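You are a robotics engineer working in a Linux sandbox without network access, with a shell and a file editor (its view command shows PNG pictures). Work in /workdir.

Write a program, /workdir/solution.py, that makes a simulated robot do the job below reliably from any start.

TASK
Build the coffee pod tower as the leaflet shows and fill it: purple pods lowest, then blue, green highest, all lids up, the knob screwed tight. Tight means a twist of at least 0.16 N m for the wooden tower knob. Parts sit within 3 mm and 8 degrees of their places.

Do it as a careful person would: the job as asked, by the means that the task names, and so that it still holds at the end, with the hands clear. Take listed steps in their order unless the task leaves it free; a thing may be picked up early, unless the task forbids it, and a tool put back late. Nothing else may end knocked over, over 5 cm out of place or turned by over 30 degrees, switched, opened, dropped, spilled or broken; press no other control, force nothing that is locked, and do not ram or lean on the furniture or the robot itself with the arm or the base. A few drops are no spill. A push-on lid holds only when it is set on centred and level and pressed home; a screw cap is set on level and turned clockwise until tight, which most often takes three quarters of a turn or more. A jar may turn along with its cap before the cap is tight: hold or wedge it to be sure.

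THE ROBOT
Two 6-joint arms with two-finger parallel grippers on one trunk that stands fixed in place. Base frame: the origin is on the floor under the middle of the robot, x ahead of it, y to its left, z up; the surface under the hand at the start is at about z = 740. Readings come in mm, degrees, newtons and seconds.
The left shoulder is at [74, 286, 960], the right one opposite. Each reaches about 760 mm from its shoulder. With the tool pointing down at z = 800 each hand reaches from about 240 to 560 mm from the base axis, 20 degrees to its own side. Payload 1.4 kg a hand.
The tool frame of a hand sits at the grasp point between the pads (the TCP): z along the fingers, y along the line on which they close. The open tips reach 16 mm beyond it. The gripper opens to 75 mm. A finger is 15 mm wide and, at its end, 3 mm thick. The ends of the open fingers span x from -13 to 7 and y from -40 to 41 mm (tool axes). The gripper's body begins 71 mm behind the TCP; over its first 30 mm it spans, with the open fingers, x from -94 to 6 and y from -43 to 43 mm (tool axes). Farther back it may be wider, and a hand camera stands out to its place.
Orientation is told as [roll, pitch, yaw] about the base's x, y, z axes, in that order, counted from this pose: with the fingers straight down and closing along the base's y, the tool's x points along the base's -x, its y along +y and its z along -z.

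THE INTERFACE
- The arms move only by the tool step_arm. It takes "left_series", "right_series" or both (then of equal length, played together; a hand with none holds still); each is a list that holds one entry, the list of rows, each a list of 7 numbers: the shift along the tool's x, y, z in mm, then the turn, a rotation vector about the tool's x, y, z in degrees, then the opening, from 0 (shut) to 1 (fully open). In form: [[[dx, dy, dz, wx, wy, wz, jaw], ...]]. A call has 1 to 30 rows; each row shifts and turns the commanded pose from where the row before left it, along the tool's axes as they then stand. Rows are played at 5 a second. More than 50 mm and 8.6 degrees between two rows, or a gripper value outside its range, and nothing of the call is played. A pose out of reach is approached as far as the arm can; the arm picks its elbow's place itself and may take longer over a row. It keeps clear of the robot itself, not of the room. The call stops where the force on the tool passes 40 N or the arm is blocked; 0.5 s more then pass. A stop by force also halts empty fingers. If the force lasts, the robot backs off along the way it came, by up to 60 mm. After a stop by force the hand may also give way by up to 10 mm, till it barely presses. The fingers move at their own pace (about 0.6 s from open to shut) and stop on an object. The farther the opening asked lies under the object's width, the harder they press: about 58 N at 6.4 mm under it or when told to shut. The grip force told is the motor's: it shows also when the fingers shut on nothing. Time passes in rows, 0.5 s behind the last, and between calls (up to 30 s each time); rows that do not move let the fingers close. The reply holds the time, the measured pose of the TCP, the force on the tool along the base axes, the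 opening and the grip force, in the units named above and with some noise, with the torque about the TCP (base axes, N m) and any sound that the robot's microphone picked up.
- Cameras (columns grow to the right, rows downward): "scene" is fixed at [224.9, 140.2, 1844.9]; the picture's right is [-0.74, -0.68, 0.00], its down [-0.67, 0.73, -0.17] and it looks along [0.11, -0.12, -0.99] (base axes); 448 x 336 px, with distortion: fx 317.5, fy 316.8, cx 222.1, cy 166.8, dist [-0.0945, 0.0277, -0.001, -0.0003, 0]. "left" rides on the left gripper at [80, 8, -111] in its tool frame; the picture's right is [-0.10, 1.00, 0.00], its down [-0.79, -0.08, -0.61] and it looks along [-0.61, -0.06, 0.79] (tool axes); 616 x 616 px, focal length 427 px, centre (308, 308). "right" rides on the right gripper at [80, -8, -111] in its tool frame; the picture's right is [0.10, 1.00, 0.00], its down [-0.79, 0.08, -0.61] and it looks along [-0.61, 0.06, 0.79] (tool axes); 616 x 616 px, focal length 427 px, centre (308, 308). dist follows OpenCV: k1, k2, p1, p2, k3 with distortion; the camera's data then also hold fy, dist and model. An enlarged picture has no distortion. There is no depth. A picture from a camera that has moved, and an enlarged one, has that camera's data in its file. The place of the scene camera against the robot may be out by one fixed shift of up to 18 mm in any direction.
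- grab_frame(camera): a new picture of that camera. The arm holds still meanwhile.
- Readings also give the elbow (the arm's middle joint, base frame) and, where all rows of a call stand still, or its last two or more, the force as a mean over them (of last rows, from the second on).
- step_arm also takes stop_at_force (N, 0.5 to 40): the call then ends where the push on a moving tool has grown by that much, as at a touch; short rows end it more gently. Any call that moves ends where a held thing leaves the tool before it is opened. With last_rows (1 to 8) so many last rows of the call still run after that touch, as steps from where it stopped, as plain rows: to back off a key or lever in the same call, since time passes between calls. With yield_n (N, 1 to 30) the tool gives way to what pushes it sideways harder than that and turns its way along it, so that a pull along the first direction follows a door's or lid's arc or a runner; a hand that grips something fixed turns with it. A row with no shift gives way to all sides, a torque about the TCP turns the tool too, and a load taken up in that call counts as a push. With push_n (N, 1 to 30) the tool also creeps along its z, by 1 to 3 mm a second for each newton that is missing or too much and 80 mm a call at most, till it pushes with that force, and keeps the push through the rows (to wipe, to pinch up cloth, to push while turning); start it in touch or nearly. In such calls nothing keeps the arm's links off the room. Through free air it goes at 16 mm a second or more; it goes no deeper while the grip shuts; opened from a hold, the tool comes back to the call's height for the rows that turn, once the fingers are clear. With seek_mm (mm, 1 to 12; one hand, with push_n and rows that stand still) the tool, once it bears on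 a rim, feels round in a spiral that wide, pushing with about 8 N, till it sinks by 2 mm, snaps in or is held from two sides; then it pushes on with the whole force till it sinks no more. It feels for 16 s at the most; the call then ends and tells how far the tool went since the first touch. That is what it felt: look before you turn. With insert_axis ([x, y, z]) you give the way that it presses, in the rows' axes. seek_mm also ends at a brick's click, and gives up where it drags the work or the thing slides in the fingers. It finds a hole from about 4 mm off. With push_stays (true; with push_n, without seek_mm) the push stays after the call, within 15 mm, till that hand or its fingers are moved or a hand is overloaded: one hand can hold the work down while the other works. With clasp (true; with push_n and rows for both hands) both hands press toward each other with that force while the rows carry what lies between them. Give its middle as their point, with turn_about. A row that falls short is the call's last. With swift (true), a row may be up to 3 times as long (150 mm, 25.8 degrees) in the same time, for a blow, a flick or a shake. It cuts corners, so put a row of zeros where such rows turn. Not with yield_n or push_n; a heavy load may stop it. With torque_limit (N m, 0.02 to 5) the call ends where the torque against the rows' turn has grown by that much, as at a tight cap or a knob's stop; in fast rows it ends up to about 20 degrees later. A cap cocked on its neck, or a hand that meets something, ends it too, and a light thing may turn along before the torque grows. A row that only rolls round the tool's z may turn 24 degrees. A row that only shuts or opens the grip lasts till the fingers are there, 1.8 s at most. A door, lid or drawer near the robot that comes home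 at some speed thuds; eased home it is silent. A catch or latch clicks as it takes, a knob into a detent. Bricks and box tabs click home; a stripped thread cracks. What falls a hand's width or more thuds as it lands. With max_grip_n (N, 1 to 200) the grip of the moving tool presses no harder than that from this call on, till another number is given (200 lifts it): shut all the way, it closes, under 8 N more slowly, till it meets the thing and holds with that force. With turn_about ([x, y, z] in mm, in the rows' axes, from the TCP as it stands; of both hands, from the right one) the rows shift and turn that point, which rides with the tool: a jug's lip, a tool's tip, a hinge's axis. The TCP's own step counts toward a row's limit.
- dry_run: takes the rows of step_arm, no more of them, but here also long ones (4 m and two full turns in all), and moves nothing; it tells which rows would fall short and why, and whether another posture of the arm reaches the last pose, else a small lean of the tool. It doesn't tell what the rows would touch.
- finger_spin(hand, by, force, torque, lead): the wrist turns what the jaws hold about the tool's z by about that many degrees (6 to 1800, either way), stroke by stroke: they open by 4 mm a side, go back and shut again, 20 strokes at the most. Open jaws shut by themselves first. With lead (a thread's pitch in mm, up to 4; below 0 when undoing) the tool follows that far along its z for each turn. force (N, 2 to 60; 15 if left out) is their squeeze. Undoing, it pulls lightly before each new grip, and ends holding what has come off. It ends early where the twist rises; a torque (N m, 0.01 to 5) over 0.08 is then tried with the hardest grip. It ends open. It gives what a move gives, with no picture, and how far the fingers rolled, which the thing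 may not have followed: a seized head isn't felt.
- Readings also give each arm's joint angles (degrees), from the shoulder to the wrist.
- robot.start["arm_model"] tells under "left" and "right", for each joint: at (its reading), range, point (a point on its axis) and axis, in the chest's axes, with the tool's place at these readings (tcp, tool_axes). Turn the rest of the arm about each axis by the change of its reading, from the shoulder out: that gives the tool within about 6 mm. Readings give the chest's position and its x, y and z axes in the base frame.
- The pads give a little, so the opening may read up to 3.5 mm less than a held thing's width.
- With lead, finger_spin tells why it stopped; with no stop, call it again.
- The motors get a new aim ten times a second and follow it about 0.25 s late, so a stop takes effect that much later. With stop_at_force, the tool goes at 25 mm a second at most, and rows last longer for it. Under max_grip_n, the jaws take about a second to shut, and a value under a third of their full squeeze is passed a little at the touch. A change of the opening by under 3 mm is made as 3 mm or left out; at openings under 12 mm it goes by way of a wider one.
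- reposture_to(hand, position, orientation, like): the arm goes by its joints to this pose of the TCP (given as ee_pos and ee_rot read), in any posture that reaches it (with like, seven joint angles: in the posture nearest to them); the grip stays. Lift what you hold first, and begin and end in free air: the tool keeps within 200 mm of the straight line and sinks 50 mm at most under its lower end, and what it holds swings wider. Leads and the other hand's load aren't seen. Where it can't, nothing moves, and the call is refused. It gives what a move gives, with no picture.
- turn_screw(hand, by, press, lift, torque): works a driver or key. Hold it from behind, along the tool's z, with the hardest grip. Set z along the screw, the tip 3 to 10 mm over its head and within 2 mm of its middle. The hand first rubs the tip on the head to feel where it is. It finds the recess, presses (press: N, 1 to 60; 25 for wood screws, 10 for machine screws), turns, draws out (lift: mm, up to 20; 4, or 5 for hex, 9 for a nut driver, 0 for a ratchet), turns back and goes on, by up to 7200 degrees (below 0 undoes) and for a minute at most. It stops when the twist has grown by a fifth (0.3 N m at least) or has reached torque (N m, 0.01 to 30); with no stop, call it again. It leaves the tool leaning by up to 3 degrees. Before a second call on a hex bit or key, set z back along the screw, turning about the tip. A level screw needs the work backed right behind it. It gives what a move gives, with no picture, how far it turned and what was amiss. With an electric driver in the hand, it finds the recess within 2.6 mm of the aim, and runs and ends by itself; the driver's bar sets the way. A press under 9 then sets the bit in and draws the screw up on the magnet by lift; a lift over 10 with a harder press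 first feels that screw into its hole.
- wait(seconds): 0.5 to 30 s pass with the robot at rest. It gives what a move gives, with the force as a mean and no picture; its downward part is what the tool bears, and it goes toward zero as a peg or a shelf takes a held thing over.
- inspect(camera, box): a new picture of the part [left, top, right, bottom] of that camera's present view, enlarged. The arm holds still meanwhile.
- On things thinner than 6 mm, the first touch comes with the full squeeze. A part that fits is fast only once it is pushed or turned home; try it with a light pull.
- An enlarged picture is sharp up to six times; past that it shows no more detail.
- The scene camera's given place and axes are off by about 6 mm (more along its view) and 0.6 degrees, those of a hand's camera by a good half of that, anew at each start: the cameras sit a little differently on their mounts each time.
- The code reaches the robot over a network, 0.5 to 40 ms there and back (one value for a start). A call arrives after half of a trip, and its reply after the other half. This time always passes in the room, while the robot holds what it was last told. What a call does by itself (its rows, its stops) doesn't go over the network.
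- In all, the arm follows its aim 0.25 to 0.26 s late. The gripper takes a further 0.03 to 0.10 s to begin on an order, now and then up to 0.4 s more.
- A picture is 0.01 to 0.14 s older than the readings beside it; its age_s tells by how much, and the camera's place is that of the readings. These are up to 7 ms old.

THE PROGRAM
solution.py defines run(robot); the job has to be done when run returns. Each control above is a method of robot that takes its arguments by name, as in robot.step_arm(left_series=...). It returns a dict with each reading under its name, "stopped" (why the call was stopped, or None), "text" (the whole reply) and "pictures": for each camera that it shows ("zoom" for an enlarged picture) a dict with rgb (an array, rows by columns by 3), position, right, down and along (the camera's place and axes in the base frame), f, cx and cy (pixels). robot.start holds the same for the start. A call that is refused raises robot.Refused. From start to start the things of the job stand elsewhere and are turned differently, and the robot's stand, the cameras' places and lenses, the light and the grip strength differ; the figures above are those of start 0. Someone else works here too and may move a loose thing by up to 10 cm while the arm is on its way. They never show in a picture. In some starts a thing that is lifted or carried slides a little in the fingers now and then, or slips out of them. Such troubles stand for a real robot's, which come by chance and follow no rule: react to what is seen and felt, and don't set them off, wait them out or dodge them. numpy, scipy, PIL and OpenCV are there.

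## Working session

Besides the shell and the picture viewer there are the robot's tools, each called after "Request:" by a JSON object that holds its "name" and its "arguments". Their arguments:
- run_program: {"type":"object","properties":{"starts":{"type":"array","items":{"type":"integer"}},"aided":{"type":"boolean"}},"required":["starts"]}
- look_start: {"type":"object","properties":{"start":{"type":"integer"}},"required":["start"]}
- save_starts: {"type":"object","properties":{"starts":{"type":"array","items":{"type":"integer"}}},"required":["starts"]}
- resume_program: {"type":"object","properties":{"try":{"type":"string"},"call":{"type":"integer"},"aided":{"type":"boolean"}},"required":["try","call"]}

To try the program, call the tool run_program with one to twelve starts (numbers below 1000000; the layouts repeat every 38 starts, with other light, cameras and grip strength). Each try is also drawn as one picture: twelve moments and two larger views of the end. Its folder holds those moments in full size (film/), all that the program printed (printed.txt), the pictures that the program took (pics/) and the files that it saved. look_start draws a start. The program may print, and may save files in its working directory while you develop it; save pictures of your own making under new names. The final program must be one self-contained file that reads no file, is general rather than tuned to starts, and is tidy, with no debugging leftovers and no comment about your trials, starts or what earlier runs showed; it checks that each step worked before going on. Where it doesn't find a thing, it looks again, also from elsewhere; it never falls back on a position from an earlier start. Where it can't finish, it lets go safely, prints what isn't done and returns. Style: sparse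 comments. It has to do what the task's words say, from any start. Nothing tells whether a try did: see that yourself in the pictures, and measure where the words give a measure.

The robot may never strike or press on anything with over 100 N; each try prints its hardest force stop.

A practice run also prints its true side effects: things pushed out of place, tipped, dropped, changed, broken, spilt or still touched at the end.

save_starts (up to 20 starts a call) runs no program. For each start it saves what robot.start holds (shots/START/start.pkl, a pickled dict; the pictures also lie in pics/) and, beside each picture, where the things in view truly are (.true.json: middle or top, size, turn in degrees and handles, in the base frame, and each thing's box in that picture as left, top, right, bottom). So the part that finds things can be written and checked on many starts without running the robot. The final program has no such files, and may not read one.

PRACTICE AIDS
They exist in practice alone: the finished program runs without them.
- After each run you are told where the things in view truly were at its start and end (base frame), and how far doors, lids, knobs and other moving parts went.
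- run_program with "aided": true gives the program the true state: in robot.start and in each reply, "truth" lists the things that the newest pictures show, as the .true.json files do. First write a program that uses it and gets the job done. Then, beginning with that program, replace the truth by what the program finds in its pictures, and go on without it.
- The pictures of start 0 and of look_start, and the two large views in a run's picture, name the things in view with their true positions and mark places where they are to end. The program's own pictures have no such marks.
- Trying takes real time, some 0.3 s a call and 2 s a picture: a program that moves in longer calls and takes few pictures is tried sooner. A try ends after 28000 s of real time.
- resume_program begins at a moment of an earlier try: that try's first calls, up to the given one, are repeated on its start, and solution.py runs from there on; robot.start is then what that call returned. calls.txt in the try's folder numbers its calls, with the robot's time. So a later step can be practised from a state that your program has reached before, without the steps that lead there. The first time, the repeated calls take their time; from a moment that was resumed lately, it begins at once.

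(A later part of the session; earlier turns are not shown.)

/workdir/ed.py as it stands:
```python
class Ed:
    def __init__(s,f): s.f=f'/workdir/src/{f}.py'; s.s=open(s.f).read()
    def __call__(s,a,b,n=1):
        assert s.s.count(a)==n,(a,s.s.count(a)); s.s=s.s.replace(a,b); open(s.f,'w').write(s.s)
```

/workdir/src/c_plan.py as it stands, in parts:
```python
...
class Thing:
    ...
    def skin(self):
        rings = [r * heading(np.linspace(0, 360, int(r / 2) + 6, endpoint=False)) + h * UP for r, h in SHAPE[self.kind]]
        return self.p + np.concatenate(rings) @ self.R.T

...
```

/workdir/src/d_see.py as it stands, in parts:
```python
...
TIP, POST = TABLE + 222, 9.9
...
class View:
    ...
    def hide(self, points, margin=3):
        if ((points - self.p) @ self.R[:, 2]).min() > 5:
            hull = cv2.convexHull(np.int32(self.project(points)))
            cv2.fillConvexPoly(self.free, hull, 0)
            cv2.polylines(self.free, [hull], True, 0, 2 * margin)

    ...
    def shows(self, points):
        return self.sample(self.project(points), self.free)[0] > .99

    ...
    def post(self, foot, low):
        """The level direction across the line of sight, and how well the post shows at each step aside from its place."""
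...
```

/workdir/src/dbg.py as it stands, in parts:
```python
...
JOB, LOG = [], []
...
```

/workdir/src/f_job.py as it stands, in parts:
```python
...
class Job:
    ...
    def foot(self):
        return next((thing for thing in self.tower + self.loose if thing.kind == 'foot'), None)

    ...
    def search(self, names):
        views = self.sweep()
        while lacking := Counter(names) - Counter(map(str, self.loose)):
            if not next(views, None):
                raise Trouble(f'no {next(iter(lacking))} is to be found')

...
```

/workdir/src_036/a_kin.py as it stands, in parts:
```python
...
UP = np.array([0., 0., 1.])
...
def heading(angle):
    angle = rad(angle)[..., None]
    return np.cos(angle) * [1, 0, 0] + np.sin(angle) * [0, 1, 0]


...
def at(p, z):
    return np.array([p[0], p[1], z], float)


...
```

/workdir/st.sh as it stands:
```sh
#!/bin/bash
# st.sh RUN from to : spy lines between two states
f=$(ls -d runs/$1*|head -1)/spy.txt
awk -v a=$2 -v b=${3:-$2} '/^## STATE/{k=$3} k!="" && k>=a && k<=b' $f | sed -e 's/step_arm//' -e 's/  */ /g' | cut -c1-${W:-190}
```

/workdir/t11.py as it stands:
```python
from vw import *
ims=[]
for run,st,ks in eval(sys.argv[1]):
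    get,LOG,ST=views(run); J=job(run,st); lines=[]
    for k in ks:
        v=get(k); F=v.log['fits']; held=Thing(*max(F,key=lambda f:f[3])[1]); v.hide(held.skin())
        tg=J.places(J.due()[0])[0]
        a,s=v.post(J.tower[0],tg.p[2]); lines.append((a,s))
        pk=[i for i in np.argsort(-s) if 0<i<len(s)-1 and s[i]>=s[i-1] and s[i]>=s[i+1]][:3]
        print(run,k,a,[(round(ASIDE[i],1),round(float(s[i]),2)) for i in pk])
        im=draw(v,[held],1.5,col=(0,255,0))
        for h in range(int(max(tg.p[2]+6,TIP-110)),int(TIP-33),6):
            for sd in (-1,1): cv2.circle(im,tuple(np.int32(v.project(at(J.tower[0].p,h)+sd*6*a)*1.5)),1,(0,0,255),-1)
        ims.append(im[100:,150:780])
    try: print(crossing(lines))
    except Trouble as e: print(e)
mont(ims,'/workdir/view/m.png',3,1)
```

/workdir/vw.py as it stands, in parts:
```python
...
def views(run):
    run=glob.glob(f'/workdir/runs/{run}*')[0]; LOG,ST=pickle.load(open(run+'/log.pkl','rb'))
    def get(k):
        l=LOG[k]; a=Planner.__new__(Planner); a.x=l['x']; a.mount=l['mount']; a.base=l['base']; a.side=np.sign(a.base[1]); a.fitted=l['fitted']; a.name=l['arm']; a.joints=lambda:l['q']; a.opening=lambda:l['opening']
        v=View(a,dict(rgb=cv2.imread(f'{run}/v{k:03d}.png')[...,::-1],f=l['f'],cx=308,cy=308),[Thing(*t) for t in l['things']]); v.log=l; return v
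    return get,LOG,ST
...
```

View /workdir/view/m.png

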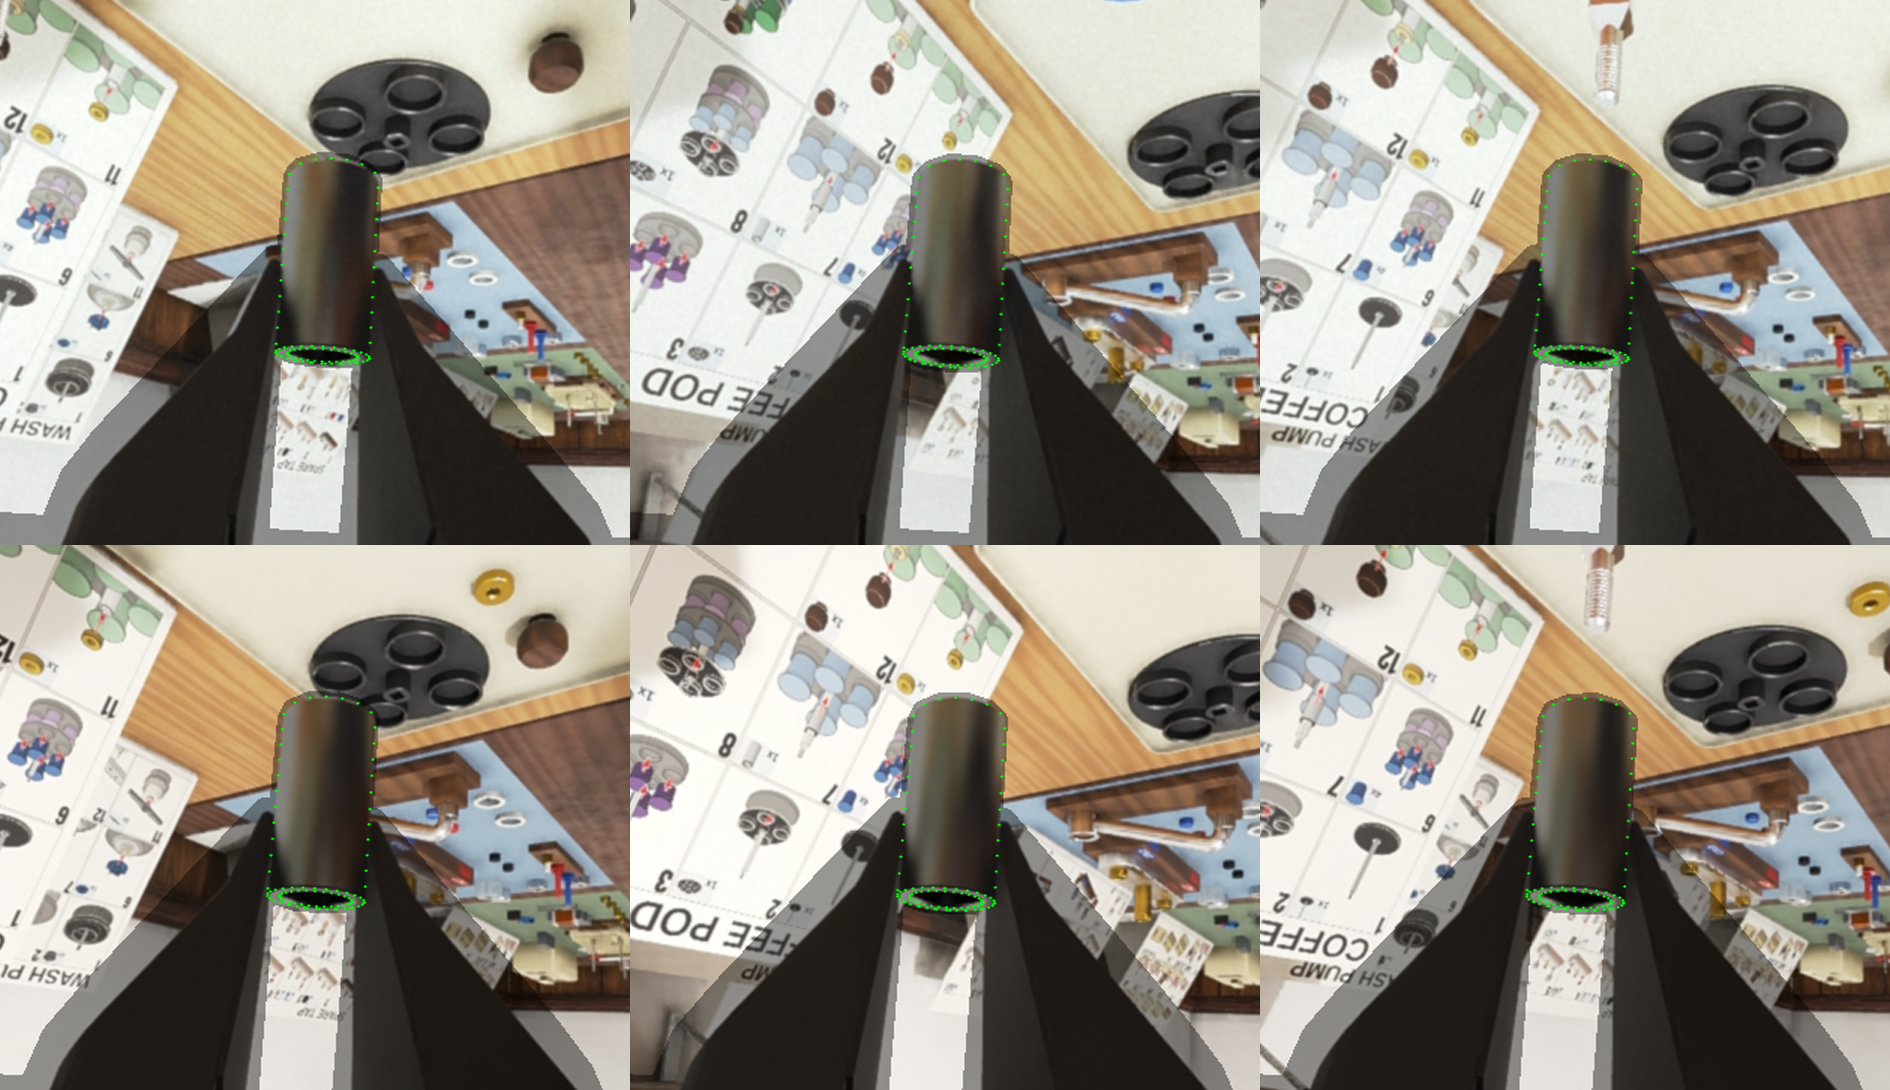

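```bash
cd /workdir && sed -i 's/ims.append(im\[100:,150:780\])/ims.append(im[:330])/; s/mont(ims,.\/workdir\/view\/m.png.,3,1)/mont(ims,"\/workdir\/view\/m.png",2,1)/' t11.py && OMP_NUM_THREADS=1 python t11.py "[('037_start34',27,(103,104,105)),('037_start35',26,(97,98,99))]" >/dev/null
```

```text
(no output)
```

View /workdir/view/m.png

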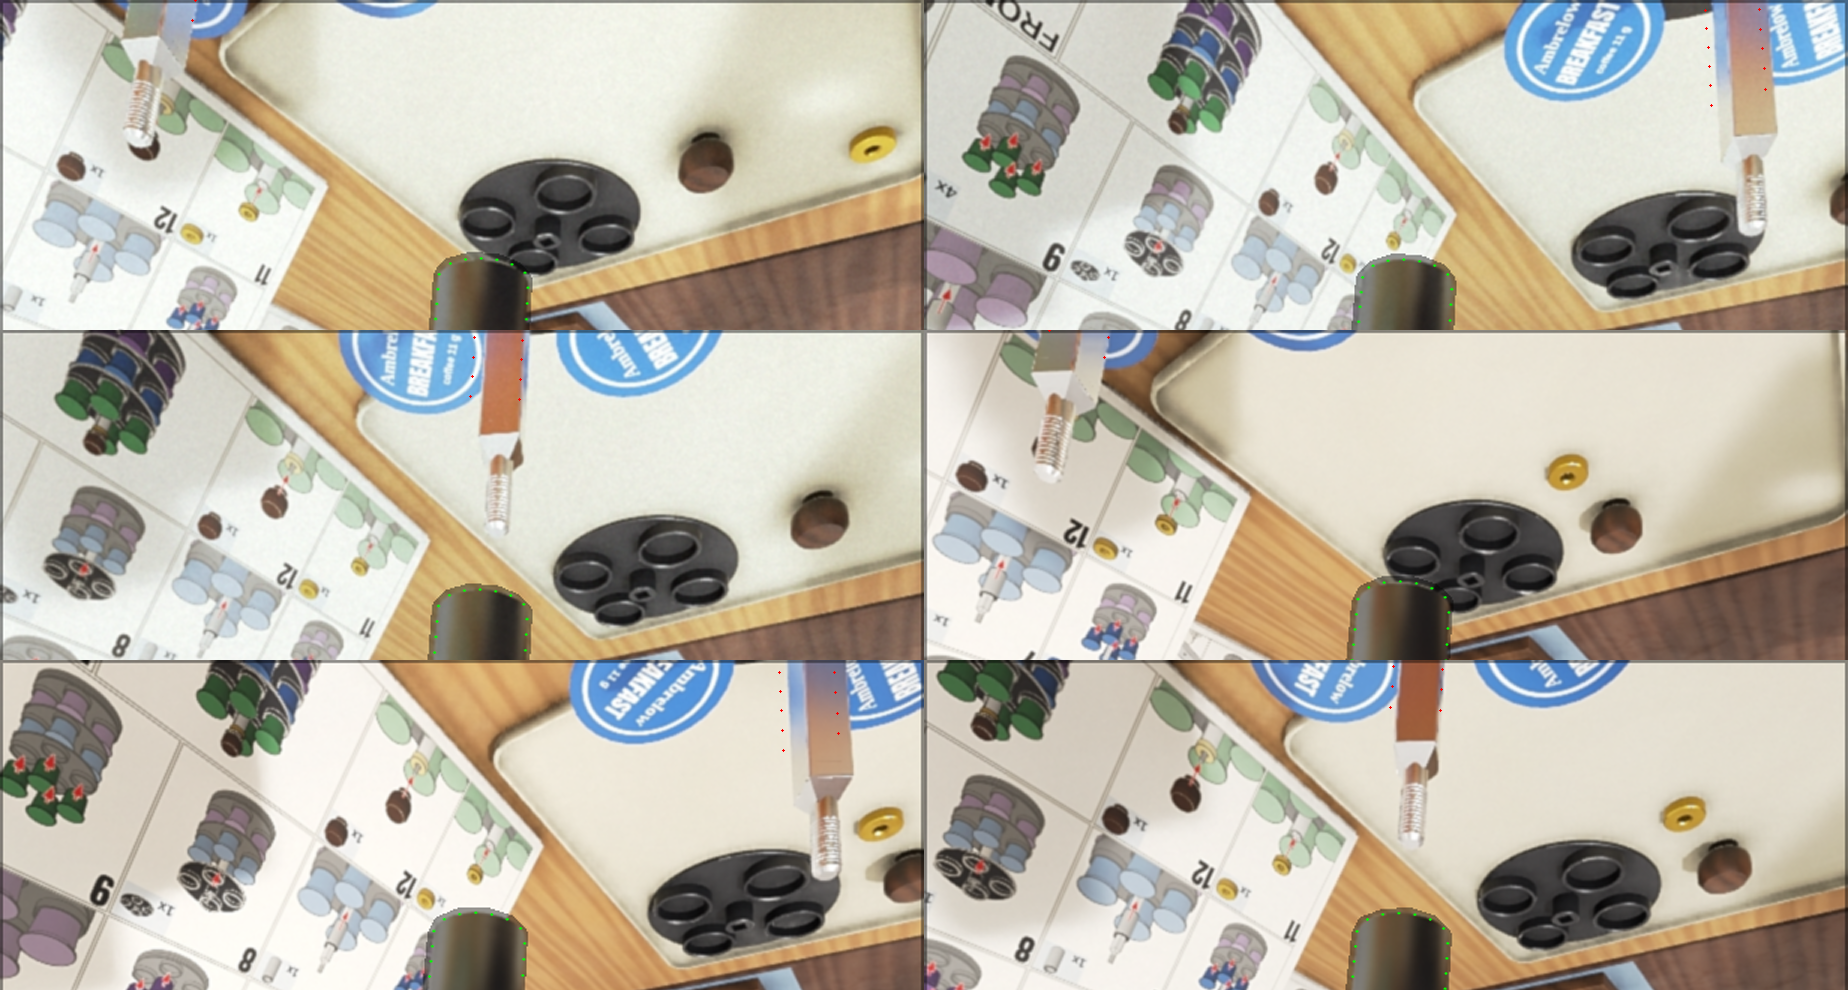

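```bash
cd /workdir && cat > t12.py <<'EOF'
from vw import *
import re
rows={}
for d in sorted(glob.glob('runs/03[4-7]*')):
    run=d.split('/')[1]; get,LOG,ST=views(run); n=0
    for l in open(d+'/spy.txt'):
        if l.startswith('## STATE'): st=int(l.split()[2])
        if l.startswith('## > sight'):
            n=3; m=re.search(r'\((\w+), \[([^\]]*)\], <(\w+) \[([^\]]*)\]',l); out=[]; tg=np.array(m[4].split(),float); foot=Thing(*ST[st]['tower'][0])
        if l.startswith('## ! sight'): n=0
        if l.startswith('## view') and n:
            n-=1; k=int(l.split()[2]); v=get(k); F=v.log['fits']
            if not F: n=0; continue
            held=Thing(*max(F,key=lambda f:f[3])[1]); v.hide(held.skin())
            H=np.arange(max(tg[2]+6,TIP-110),TIP-33); P=at(foot.p,0)+H[:,None]*UP
            a,s=v.post(foot,tg[2]); out.append((int(v.shows(P).sum()),round(float(s.max()),1)))
            if n==0: rows.setdefault((m[3],m[1],round(float(m[2].split()[4])/10)*10),[]).append(out)
for k,r in rows.items():
    r=np.array(r); print(k,len(r),'rows min/median',r[...,0].min(0),np.median(r[...,0],0),'score min/median',r[...,1].min(0),np.median(r[...,1],0))
EOF
OMP_NUM_THREADS=1 python t12.py
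```

```text
('tier', 'left', -40) 64 rows min/median [43. 43. 43.] [77. 77. 77.] score min/median [1.9 1.9 2. ] [2.9 3.  2.7]
('sleeve', 'left', -30) 10 rows min/median [69. 42. 57.] [77.  49.  66.5] score min/median [1.9 2.  1.7] [2.35 3.5  2.1 ]
('sleeve', 'left', -40) 15 rows min/median [21.  8. 20.] [41. 16. 29.] score min/median [2.  2.  1.5] [2.5 3.4 2.5]
('sleeve', 'left', -20) 19 rows min/median [21. 21. 21.] [21. 21. 21.] score min/median [2.3 2.2 1.8] [2.6 2.6 2.3]
('sleeve', 'right', -40) 18 rows min/median [ 6. 21. 12.] [12. 34. 23.] score min/median [1.6 2.3 2. ] [2.45 3.65 3.  ]
('tier', 'right', -40) 2 rows min/median [43. 43. 43.] [43. 43. 43.] score min/median [2.4 1.7 2.2] [2.6  2.45 2.35]
('sleeve', 'right', -30) 6 rows min/median [21. 21. 21.] [48.  74.  60.5] score min/median [2.2 2.2 1.7] [2.55 2.6  2.  ]
```

```bash
cd /workdir && ./st.sh 037_start35 30 30 | awk '/> square/{f=1} f' | grep -v follow | sed -e 's/jaw 0.00//; s/open.*p \[/p [/; s/rows//' | cut -c1-140 | head -130
```

```text
## > square (right, [417.7 99. 874.3], R, 976.28)
## > sink ([417.7 99. 980.3], R)
923 r  1 [ 1.1 0.5 2.2 0. 0. -0. ]  t 1088.7 F [0.9, 0.8, -1.0] T -0.02 p [417.1 98.7 983.5] 
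924 r  1 [1.4 0.1 2.1 0. 0.1 0. ]  t 1089.4 F [0.5, -1.2, -1.3] T 0.03 p [416.8 98.6 984.6] 
925 r  1 [ 1.6 0.2 2. 0. -0. 0. ]  t 1090.2 F [0.1, -2.0, 0.2] T -0.01 p [416.9 99.5 982.8] 
926 r  1 [1.6 0.1 1.9 0. 0. 0. ]  t 1090.9 F [0.4, -0.7, 0.5] T 0.03 p [417.2 99.7 981.9] 
927 r  1 [1.6 0.1 1.9 0. 0. 0. ]  t 1091.6 F [0.6, 1.4, -0.2] T 0.01 p [417. 99.8 978.6] 
928 r  1 [-3. -0.4 -3.5 0. 0. -0. ]  t 1092.3 F [-0.3, -1.8, -1.4] T 0.03 p [417.3 99.5 980.7] 
## < sink -1.67
929 r  1 [ 0.1 -0.3 -0.1 0. 0.2 0. ]  t 1093.0 F [-0.2, -0.9, -0.9] T 0.0 p [417.3 99.5 980.7] 
930 r  1 [ 0.1 -0.3 -0.1 0. 0.2 0. ]  t 1093.8 F [-0.8, -0.9, -1.0] T -0.01 p [417.3 99.6 980.7] 
931 r  1 [ 0.1 -0.4 -0.1 0. 0.2 0. ]  t 1094.5 F [-2.7, -3.4, -2.3] T 0.04 p [417.5 99.3 981.2] 
## > sink ([417.7 99. 962.3], R, 3, 4)
932 r  1 [ 1.9 0.1 2.2 0. -0. 0. ]  t 1095.2 F [-2.6, -2.1, -1.2] T 0.02 p [418.4 99.7 979.8] 
933 r  1 [ 2.3 0.3 2. -0. 0. -0. ]  t 1095.9 F [0.5, 0.6, 1.9] T -0.02 p [417.3 98.6 976.2] 
934 r  1 [ 1.7 0.2 2.5 -0. -0.1 0. ]  t 1096.6 F [0.1, -0.4, 0.3] T 0.03 p [417.4 98.7 976. ] 
935 r  1 [ 1.9 0.2 2.3 -0. -0. 0. ]  t 1097.3 F [1.5, 0.7, 3.0] T 0.0 p [417.8 98.1 975.9] 
936 r  1 [-3. -0.4 -3.6 0. 0. -0. ]  t 1098.2 F [-4.7, -5.2, -3.0] T 0.02 p [416.8 98.5 975.3] 
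## < sink 13.67
937 r  3 [-10.7 -1.5 -15.4 0. 0. -0. ]  t 1099.3 F [-0.6, -1.0, -0.8] T -0.01 p [416.1 96.2 988.9] 
## > sink ([416.6 97.7 980.3], R)
938 r  1 [ 1.6 0.6 3.1 -0. -0.2 -0. ]  t 1100.0 F [1.4, 0.9, 1.4] T -0.01 p [417.2 98.2 989.3] 
939 r  1 [ 2.4 0.3 2.7 -0. 0. -0. ]  t 1100.8 F [0.8, 1.1, 0.9] T -0.02 p [416.6 97.6 984.7] 
940 r  1 [ 1.5 0.2 1.9 -0. -0. 0. ]  t 1101.5 F [1.3, 0.2, 0.6] T 0.02 p [417.5 98.6 984.1] 
941 r  1 [ 1.7 0.2 1.8 -0. 0. -0. ]  t 1102.2 F [0.3, 1.0, 0.5] T 0.0 p [417.1 97.9 980.5] 
## < sink 0.27
942 r  1 [ 0.2 0.1 -0.2 -0. -0. 0. ]  t 1102.9 F [0.5, 0.0, -0.4] T 0.04 p [417. 97.8 980.5] 
943 r  1 [ 0.1 0.1 -0.2 -0. -0. 0. ]  t 1103.6 F [0.1, 1.7, 0.0] T 0.02 p [417. 97.8 980.4] 
944 r  1 [ 0.1 0.1 -0.2 -0. -0. 0. ]  t 1104.3 F [0.4, 0.4, 0.0] T 0.04 p [417. 97.8 980.4] 
945 r  1 [ 0.1 0.1 -0.2 -0. -0. 0. ]  t 1105.1 F [1.7, 0.9, 0.1] T 0.0 p [416.5 97.5 979.8] 
## > sink ([416.6 97.7 962.3], R, 3, 4)
946 r  1 [ 1.8 0.3 2.3 -0. -0.1 0. ]  t 1105.8 F [0.9, 0.6, -0.4] T 0.03 p [416.1 98.2 975.7] 
947 r  1 [ 2. -0.1 2.3 -0. -0.1 0. ]  t 1106.5 F [1.0, 1.0, 0.2] T 0.01 p [416.7 97.9 975.1] 
948 r  1 [ 2. 0.2 2.2 -0. -0. 0. ]  t 1107.2 F [2.1, 2.7, 3.3] T 0.04 p [416.3 98.4 975.2] 
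949 r  1 [-2.9 -0.4 -3.4 0. 0. -0. ]  t 1107.9 F [0.3, 0.8, -0.4] T -0.03 p [417.4 97.1 975.2] 
## < sink 12.96
950 r  3 [-13.3 -1.3 -10.3 0. -0. -0. ]  t 1109.0 F [-1.7, -1.8, -1.6] T -0.02 p [419.1 99.5 993.3] 
## > sink ([418.8 100.3 980.3], R)
951 r  1 [ 3.2 0.8 4. -0.1 0.3 -0. ]  t 1109.8 F [0.5, 1.6, 0.7] T 0.04 p [418.5 100.5 990. ] 
952 r  1 [ 2.5 0.1 3. -0. 0.3 0. ]  t 1110.5 F [-2.8, -4.4, -3.1] T 0.0 p [418. 100.3 984.2] 
953 r  1 [ 1.4 -0.1 2.1 -0. -0.1 0.1]  t 1111.2 F [-0.8, -0.8, -0.7] T 0.0 p [419. 100.5 982.9] 
954 r  1 [ 1.7 0.2 1.8 -0.1 -0.1 0. ]  t 1111.9 F [0.0, 0.6, 0.5] T 0.03 p [419.2 100.7 981.2] 
955 r  1 [ 1.8 0.2 1.7 -0.1 -0. 0. ]  t 1112.6 F [0.6, 0.9, 1.2] T -0.06 p [419.9 99.7 977.3] 
## < sink -2.94
956 r  1 [ 0. 0.7 -0.1 0. -0.1 -0.1]  t 1113.4 F [1.5, 0.5, 0.5] T 0.02 p [418.3 101.3 977.9] 
957 r  1 [ 0.2 -0.5 -0.2 0. -0. 0. ]  t 1114.1 F [2.6, 1.3, 0.5] T 0.02 p [418.2 100.9 977.6] 
958 r  1 [ 0. -0.4 -0. 0. -0.1 0. ]  t 1114.8 F [0.4, 1.4, 0.7] T 0.02 p [418.3 100.9 977.2] 
959 r  1 [ 0.1 -0.4 -0.1 0. -0.1 0. ]  t 1115.5 F [-0.6, 0.9, 2.7] T -0.05 p [419.9 99.7 976.7] 
960 r  1 [ 0. 0.7 -0.1 0. -0.1 -0.1]  t 1116.2 F [0.2, 0.1, 0.1] T 0.01 p [418.9 100.5 977.1] 
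## > sink ([418.8 100.3 962.3], R, 3, 4)
961 r  1 [ 2. 0.2 2.2 0. -0.1 0. ]  t 1117.0 F [1.9, 0.5, 1.9] T 0.03 p [419. 100.1 976.6] 
962 r  1 [ 1.9 0.4 2.3 -0.1 0.2 0. ]  t 1117.7 F [3.5, 2.7, 2.4] T -0.02 p [419.6 99.4 976.7] 
963 r  1 [-2.9 -0.4 -3.5 0. 0. -0. ]  t 1118.4 F [-0.8, -2.0, -0.6] T 0.02 p [418.3 99.6 977. ] 
## < sink 14.43
964 r  3 [-10.4 -0. -14.9 -0. -0. 0. ]  t 1119.5 F [-0.7, -1.5, -2.4] T 0.0 p [416.8 99.5 991.7] 
## > sink ([416.6 99.9 980.3], R)
965 r  1 [ 2.8 0.5 3.5 -0. -0. 0.1]  t 1120.2 F [1.4, 1.2, -0.1] T 0.02 p [416.6 100. 988.2] 
966 r  1 [2.1 0.2 2.4 0. 0.1 0. ]  t 1120.9 F [0.4, 0.0, 0.3] T 0.01 p [416.6 99.7 984.9] 
967 r  1 [ 1.5 0.3 1.9 0. -0. 0. ]  t 1121.7 F [0.1, 0.5, 0.1] T 0.03 p [416.4 99.8 982.8] 
968 r  1 [ 1.5 0.2 2. 0. -0. 0. ]  t 1122.4 F [0.5, 1.7, -0.1] T 0.01 p [416.3 99.5 979.4] 
## < sink -0.88
969 r  1 [-0.2 0. 0.2 0. -0. 0. ]  t 1123.1 F [0.2, 1.0, 0.5] T 0.0 p [416.2 99.6 979.3] 
970 r  1 [-0.2 -0.1 0.2 0. -0.1 0. ]  t 1123.8 F [1.1, 1.3, 0.8] T 0.01 p [416.2 99.6 979.3] 
971 r  1 [-0.2 -0.1 0.2 0. -0.1 0. ]  t 1124.5 F [-0.9, 1.1, -0.1] T -0.01 p [416.7 99.1 979.2] 
972 r  1 [-0.3 0.3 0.2 -0. -0.1 0. ]  t 1125.2 F [0.1, -1.0, -0.3] T 0.04 p [416.2 99.7 979.2] 
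973 r  1 [-0.2 -0.1 0.1 -0. -0.1 0. ]  t 1126.0 F [4.4, 4.3, 1.9] T 0.04 p [416.5 100.2 979.6] 
## > sink ([416.6 99.9 962.3], R, 3, 4)
974 r  1 [ 2. 0.1 2.2 -0. 0.1 -0. ]  t 1126.8 F [1.1, 0.1, 0.6] T 0.03 p [416.7 100. 976.9] 
975 r  1 [ 2. 0.3 2.2 -0. 0.1 -0. ]  t 1127.5 F [0.3, -0.7, 1.8] T 0.03 p [416.8 100. 976.6] 
976 r  1 [ 1.9 0.2 2.3 0. 0. -0. ]  t 1128.2 F [2.2, -0.5, 3.2] T 0.06 p [416.3 100.3 976.6] 
977 r  1 [-3. -0.4 -3.5 0. 0. -0. ]  t 1128.9 F [-2.2, -2.3, -1.6] T 0.05 p [416.8 99.5 976.1] 
## < sink 14.30
978 r  3 [-10.7 -4.1 -12.9 0. 0. -0. ]  t 1130.0 F [-2.8, -2.8, -1.9] T 0.01 p [418.9 99.2 993.5] 
## > sink ([418.8 98.1 980.3], R)
979 r  1 [ 3.7 0.1 3.7 -0.1 0.1 -0.1]  t 1130.8 F [0.8, 2.3, 1.7] T 0.01 p [418.6 97.8 988.6] 
980 r  1 [ 2. 0.3 2.7 -0.1 0.1 -0.1]  t 1131.5 F [-4.1, -4.5, -3.0] T -0.09 p [418.5 98.5 985.5] 
981 r  1 [ 1.6 -0.1 1.9 0.1 -0. -0.1]  t 1132.2 F [0.1, -0.1, -0.6] T -0.01 p [418.1 99.2 984.5] 
982 r  1 [ 1.7 -0.4 1.8 0.1 0. -0.1]  t 1132.9 F [0.9, 0.9, 0.1] T 0.0 p [418.7 97.9 980.9] 
## < sink 0.67
## > sink ([418.8 98.1 962.3], R, 3, 4)
983 r  1 [ 1.8 0.3 2.3 -0. -0.1 0. ]  t 1133.6 F [0.2, 0.1, 0.4] T -0.04 p [418.5 98.3 978.7] 
984 r  1 [ 1.9 0.1 2.3 -0. -0.1 0. ]  t 1134.3 F [1.4, 0.4, 0.3] T -0.02 p [419.6 97.6 975.1] 
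985 r  1 [1.9 0.7 2.2 0. 0. 0.1]  t 1135.1 F [1.8, 1.6, 2.7] T 0.01 p [418.7 98.1 975.1] 
986 r  1 [ 1.9 0.2 2.3 -0. 0. 0. ]  t 1135.8 F [1.9, 0.0, 2.6] T 0.0 p [419.1 98.5 974.6] 
987 r  1 [-2.8 -0.3 -3.4 0. 0. -0. ]  t 1136.5 F [-2.4, -1.9, -1.3] T -0.01 p [419.1 98.5 974.5] 
## < sink 12.27
988 r  3 [-13.3 -3.1 -16.2 0. 0. -0. ]  t 1137.6 F [-0.4, -0.3, -1.7] T -0.02 p [419.4 97.6 992.7] 
## > sink ([419.8 97.2 980.3], R)
989 r  1 [ 3.1 0.1 3.8 -0. 0.1 0.1]  t 1138.3 F [0.6, -0.1, 0.6] T -0.04 p [419.3 97. 989.1] 
990 r  1 [ 2. 0.2 2.9 -0. -0. 0.1]  t 1139.0 F [-1.0, 0.5, -0.7] T -0.01 p [419.7 97.1 986.7] 
991 r  1 [ 1.5 0.2 2. 0.1 -0.1 0. ]  t 1139.8 F [-0.1, -0.5, -0.2] T -0.05 p [419.7 96.9 985.1] 
992 r  1 [ 1.4 0.2 2. 0. -0.1 0. ]  t 1140.5 F [0.6, 0.1, 0.2] T 0.02 p [419.5 97. 981.2] 
993 r  1 [ 1.4 0.2 2. 0. -0.1 0. ]  t 1141.2 F [-0.2, 1.0, 1.0] T -0.05 p [419.8 97.9 979.1] 
## < sink -1.20
994 r  1 [ 0.2 -0.2 -0.2 0. -0. 0. ]  t 1141.9 F [0.3, 0.2, -0.3] T 0.03 p [419.8 97.8 979. ] 
995 r  1 [ 0.2 -0.2 -0.2 0. -0. 0. ]  t 1142.6 F [-0.3, -0.1, -0.1] T 0.01 p [419.8 97.8 979. ] 
996 r  1 [ 0.2 -0.2 -0.2 0. -0. 0. ]  t 1143.3 F [-1.1, -2.2, -1.0] T 0.0 p [419.3 96.9 974.8] 
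997 r  1 [-0.2 -0.1 0.2 0. -0.1 -0.2]  t 1144.1 F [0.0, 0.0, -1.3] T 0.0 p [419.5 97.2 975.1] 
## > sink ([419.8 97.2 962.3], R, 3, 4)
998 r  1 [ 1.8 0.1 2.3 0. -0. -0. ]  t 1144.8 F [3.3, 3.6, 1.5] T 0.03 p [419.5 98.1 974.7] 
999 r  1 [ 2. 0.2 2.3 0. 0. -0. ]  t 1145.5 F [0.6, 0.7, 2.3] T 0.0 p [420.7 98. 973.9] 
1000 r  1 [ 2. 0.3 2.2 0. 0. -0. ]  t 1146.2 F [1.0, 2.3, 3.4] T 0.05 p [421.8 99.4 973. ] 
1001 r  1 [-3.4 -0.4 -4. 0. 0. -0. ]  t 1147.0 F [-1.7, -3.0, -1.3] T -0.01 p [421.5 98.2 972.9] 
## < sink 10.68
1002 r  3 [-12.5 -3. -15. 0. 0. -0. ]  t 1148.1 F [-3.3, -4.2, -2.5] T -0.01 p [421.5 96.8 990.9] 
## > sink ([420.9 96.3 980.3], R)
1003 r  1 [ 3. 0.4 2.9 -0. 0.1 -0.1]  t 1148.8 F [2.7, 5.4, 1.5] T -0.08 p [421.9 97.2 990.8] 
1004 r  1 [ 2.8 0.4 3.1 -0. 0. -0. ]  t 1149.5 F [2.2, 2.2, 0.8] T -0.01 p [420.7 96.9 986.8] 
1005 r  1 [ 1.7 0.2 2. -0. 0. -0. ]  t 1150.2 F [0.5, 0.8, 0.9] T -0.03 p [420.8 96.3 982.6] 
1006 r  1 [ 1.6 0.2 1.9 -0. -0.1 -0.1]  t 1150.9 F [0.1, -0.6, 1.1] T 0.05 p [420.9 96.4 979.3] 
## < sink -0.97
## > sink ([420.9 96.3 962.3], R, 3, 4)
1007 r  1 [ 1.9 0.2 2.2 -0.1 -0. -0.1]  t 1151.8 F [2.7, 2.7, 0.7] T -0.1 p [422.3 96.1 978.9] 
1008 r  1 [2. 0.4 2.2 0. 0. 0. ]  t 1152.5 F [0.6, 2.5, 1.9] T -0.01 p [422.6 96.7 976.3] 
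1009 r  1 [2.4 0.8 1.8 0. 0.2 0.1]  t 1153.2 F [-0.1, 0.5, 0.1] T 0.04 p [422.8 98.3 974.7] 
1010 r  1 [ 2.1 0.3 2.1 -0. 0.1 0. ]  t 1153.9 F [3.2, 4.1, 3.9] T 0.04 p [421.7 99.7 975.2] 
1011 r  1 [-3.7 -0.5 -4.4 0. 0. -0. ]  t 1154.7 F [-3.1, -3.3, -3.4] T 0.02 p [421.3 98.7 975.3] 
## < sink 12.97
1012 r  3 [-11.3 -0.2 -16.3 -0. -0. 0. ]  t 1155.8 F [0.3, -0.2, -0.6] T -0.01 p [419.6 95.3 988.2] 
## > sink ([418.7 95.9 980.3], R)
1013 r  1 [ 1.9 0.8 2.3 0.1 -0.1 0.1]  t 1156.5 F [1.7, 0.5, 0.7] T 0.01 p [419.6 95.2 988. ] 
1014 r  1 [ 1.9 0.4 2.3 0. -0. 0. ]  t 1157.2 F [1.0, 0.9, 0.7] T 0.06 p [419.3 95.8 986.1] 
1015 r  1 [ 1.6 0.2 1.9 0. -0. 0. ]  t 1157.9 F [2.2, 0.7, 0.7] T -0.01 p [419.1 95.8 983.6] 
1016 r  1 [ 1.6 0.2 1.9 0. -0. 0. ]  t 1158.6 F [0.5, 0.6, 0.7] T 0.03 p [418.6 96.3 981.4] 
1017 r  1 [ 1.6 0.2 1.9 0. -0. 0. ]  t 1159.4 F [-0.4, -1.2, 0.3] T 0.0 p [418.5 96.2 978.8] 
## < sink -1.45
## > sink ([418.7 95.9 962.3], R, 3, 4)
1018 r  1 [ 1.9 0.1 2.2 0.1 -0.1 0.1]  t 1160.2 F [4.7, 3.5, 1.6] T 0.06 p [419.4 97.1 977.6] 
1019 r  1 [ 2.4 0.1 1.9 -0.1 0.2 -0. ]  t 1160.9 F [-0.3, 0.5, 0.7] T 0.04 p [420.7 97.1 975.6] 
1020 r  1 [ 2.7 0.6 1.5 -0. 0.4 -0.1]  t 1161.6 F [0.4, 1.8, 0.9] T 0.01 p [419.7 97.9 975.3] 
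```

```bash
cd /workdir && OMP_NUM_THREADS=1 python vw.py 037_start35 106 107 108 110; grep -c 'slide' runs/03[3-7]*/spy.txt; grep -h '< slide' runs/03[3-7]*/spy.txt | awk '$4>10' | wc -l;  grep '< slide' runs/03[3-7]*/spy.txt | awk '$4>10'
```

```text
runs/033_start10/spy.txt:14
runs/033_start12/spy.txt:26
runs/033_start14/spy.txt:14
runs/033_start15/spy.txt:14
runs/033_start16/spy.txt:14
runs/033_start17/spy.txt:18
runs/033_start18/spy.txt:12
runs/033_start19/spy.txt:18
runs/034_start17/spy.txt:14
runs/034_start18/spy.txt:14
runs/034_start20/spy.txt:16
runs/034_start21/spy.txt:12
runs/034_start22/spy.txt:14
runs/034_start23/spy.txt:14
runs/034_start24/spy.txt:14
runs/034_start6/spy.txt:14
runs/035_start21/spy.txt:2
runs/036_start25/spy.txt:14
runs/036_start26/spy.txt:14
runs/036_start27/spy.txt:14
runs/036_start28/spy.txt:12
runs/036_start29/spy.txt:14
runs/036_start30/spy.txt:14
runs/036_start31/spy.txt:14
runs/036_start32/spy.txt:14
runs/037_start28/spy.txt:14
runs/037_start33/spy.txt:14
runs/037_start34/spy.txt:16
runs/037_start35/spy.txt:26
runs/037_start36/spy.txt:14
runs/037_start37/spy.txt:10
22
runs/033_start12/spy.txt:## < slide 57.99
runs/033_start12/spy.txt:## < slide 57.46
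runs/033_start12/spy.txt:## < slide 58.28
runs/033_start12/spy.txt:## < slide 58.34
runs/033_start12/spy.txt:## < slide 58.42
runs/033_start12/spy.txt:## < slide 55.53
runs/033_start17/spy.txt:## < slide 55.52
runs/033_start17/spy.txt:## < slide 54.40
runs/033_start17/spy.txt:## < slide 51.90
runs/033_start17/spy.txt:## < slide 46.47
runs/033_start17/spy.txt:## < slide 49.65
runs/033_start17/spy.txt:## < slide 49.45
runs/033_start19/spy.txt:## < slide 53.02
runs/033_start19/spy.txt:## < slide 57.96
runs/034_start20/spy.txt:## < slide 12.73
runs/037_start34/spy.txt:## < slide 54.55
runs/037_start35/spy.txt:## < slide 60.16
runs/037_start35/spy.txt:## < slide 54.54
runs/037_start35/spy.txt:## < slide 57.36
runs/037_start35/spy.txt:## < slide 59.02
runs/037_start35/spy.txt:## < slide 57.90
runs/037_start35/spy.txt:## < slide 46.29
```

View /workdir/view/m.png

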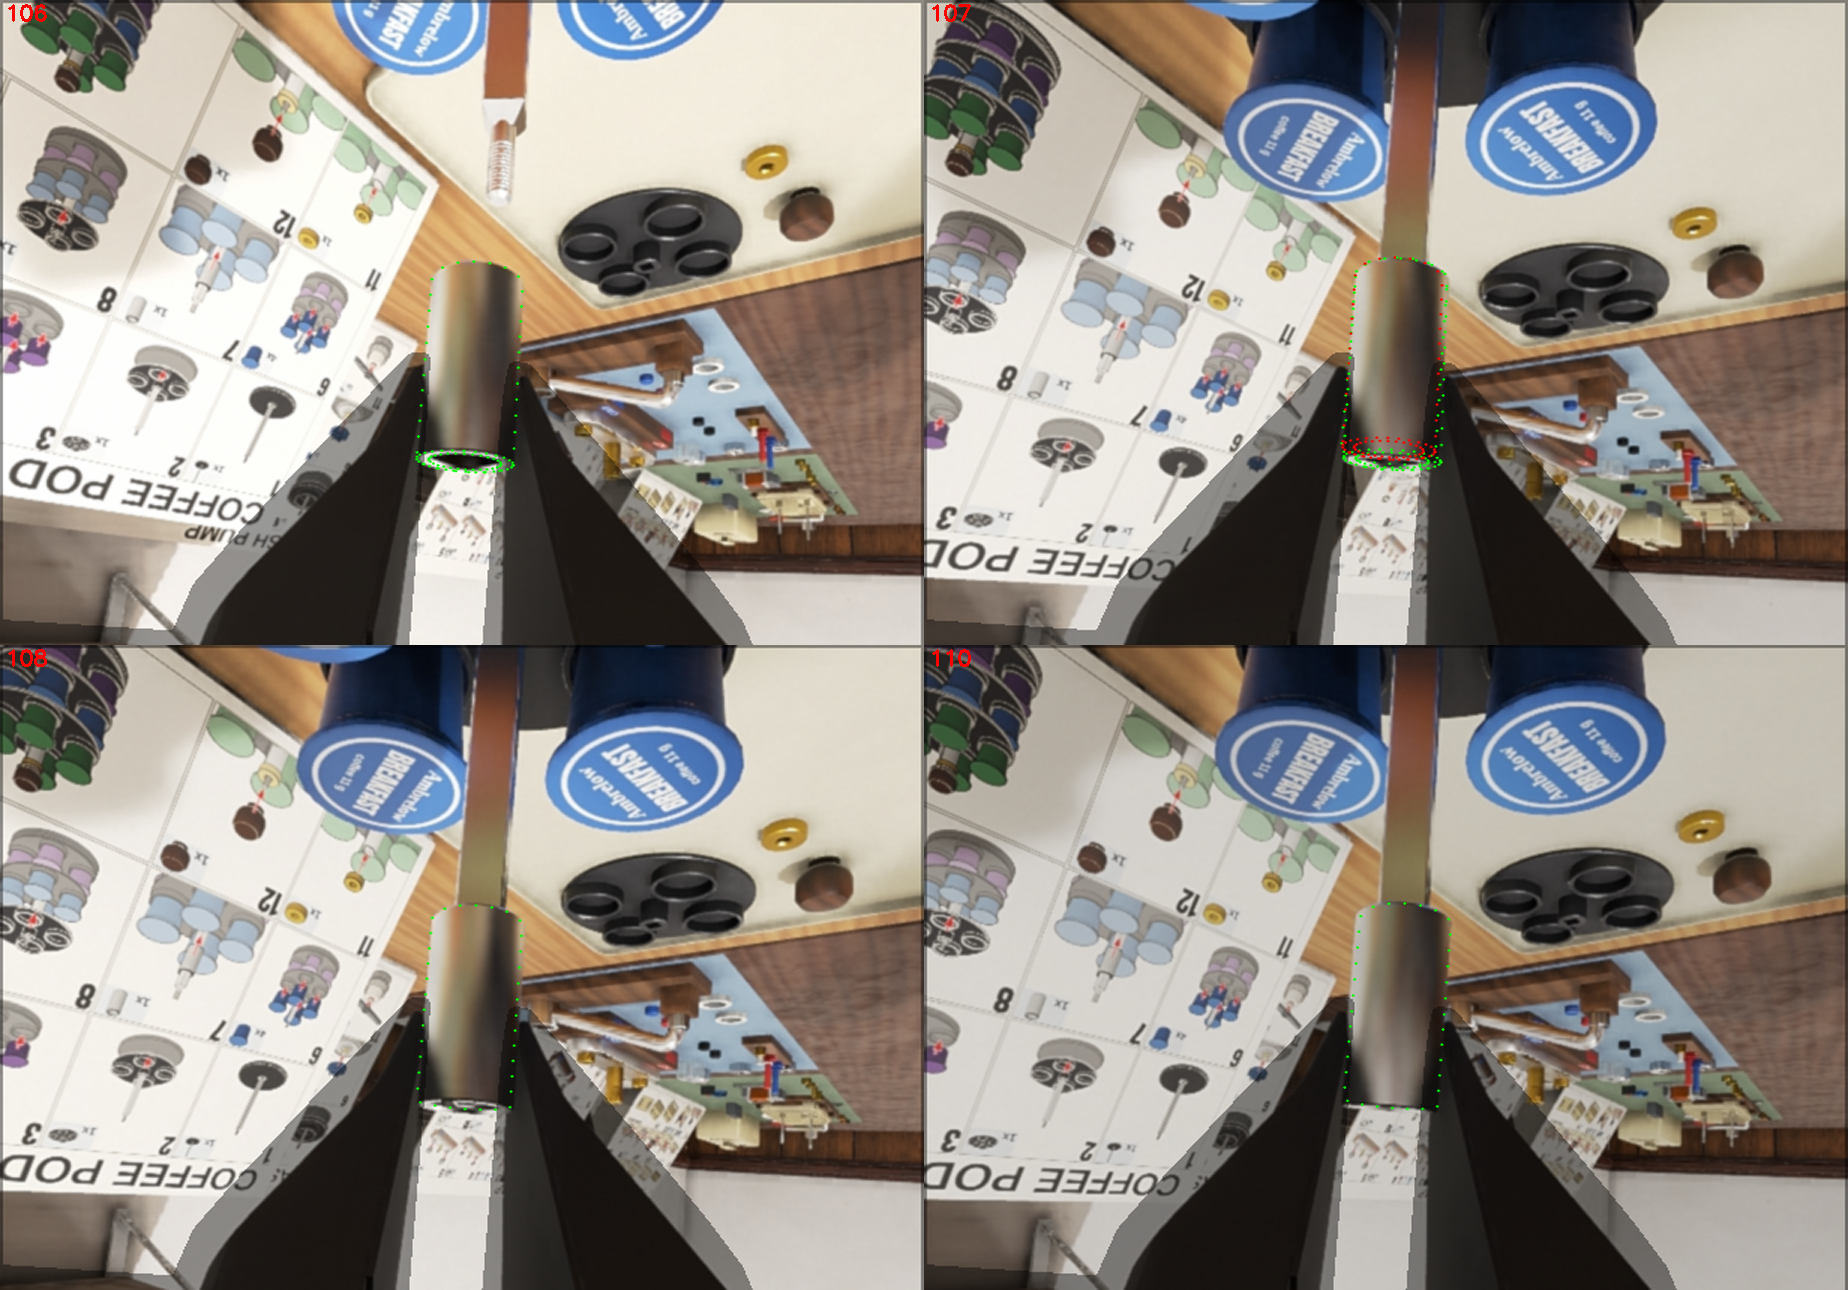

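```bash
cd /workdir && cat > e_tmp.py <<'EOF'
from ed import Ed
r=Ed('f_job')
r('''        lines, loads = [], []
        for side in (1, -1, 0):
''','''        lines, loads = [], []
        if target.kind == 'sleeve':
            # Right over the post, the camera would see little more than its tip.
            hover = hover + np.array([*hover[4] / 2 * heading(hover[3]), 0, 0])
        for side in (1, -1, 0):
''')
EOF
python e_tmp.py; rm e_tmp.py; ./mk.sh src/dbg.py; OMP_NUM_THREADS=1 timeout 400 python dry.py 'range(200,202)'
```

```text
200 src 3 [478.  47.] takes 23 68s  
201 src 12 [454. 148.] takes 24 61s  
```

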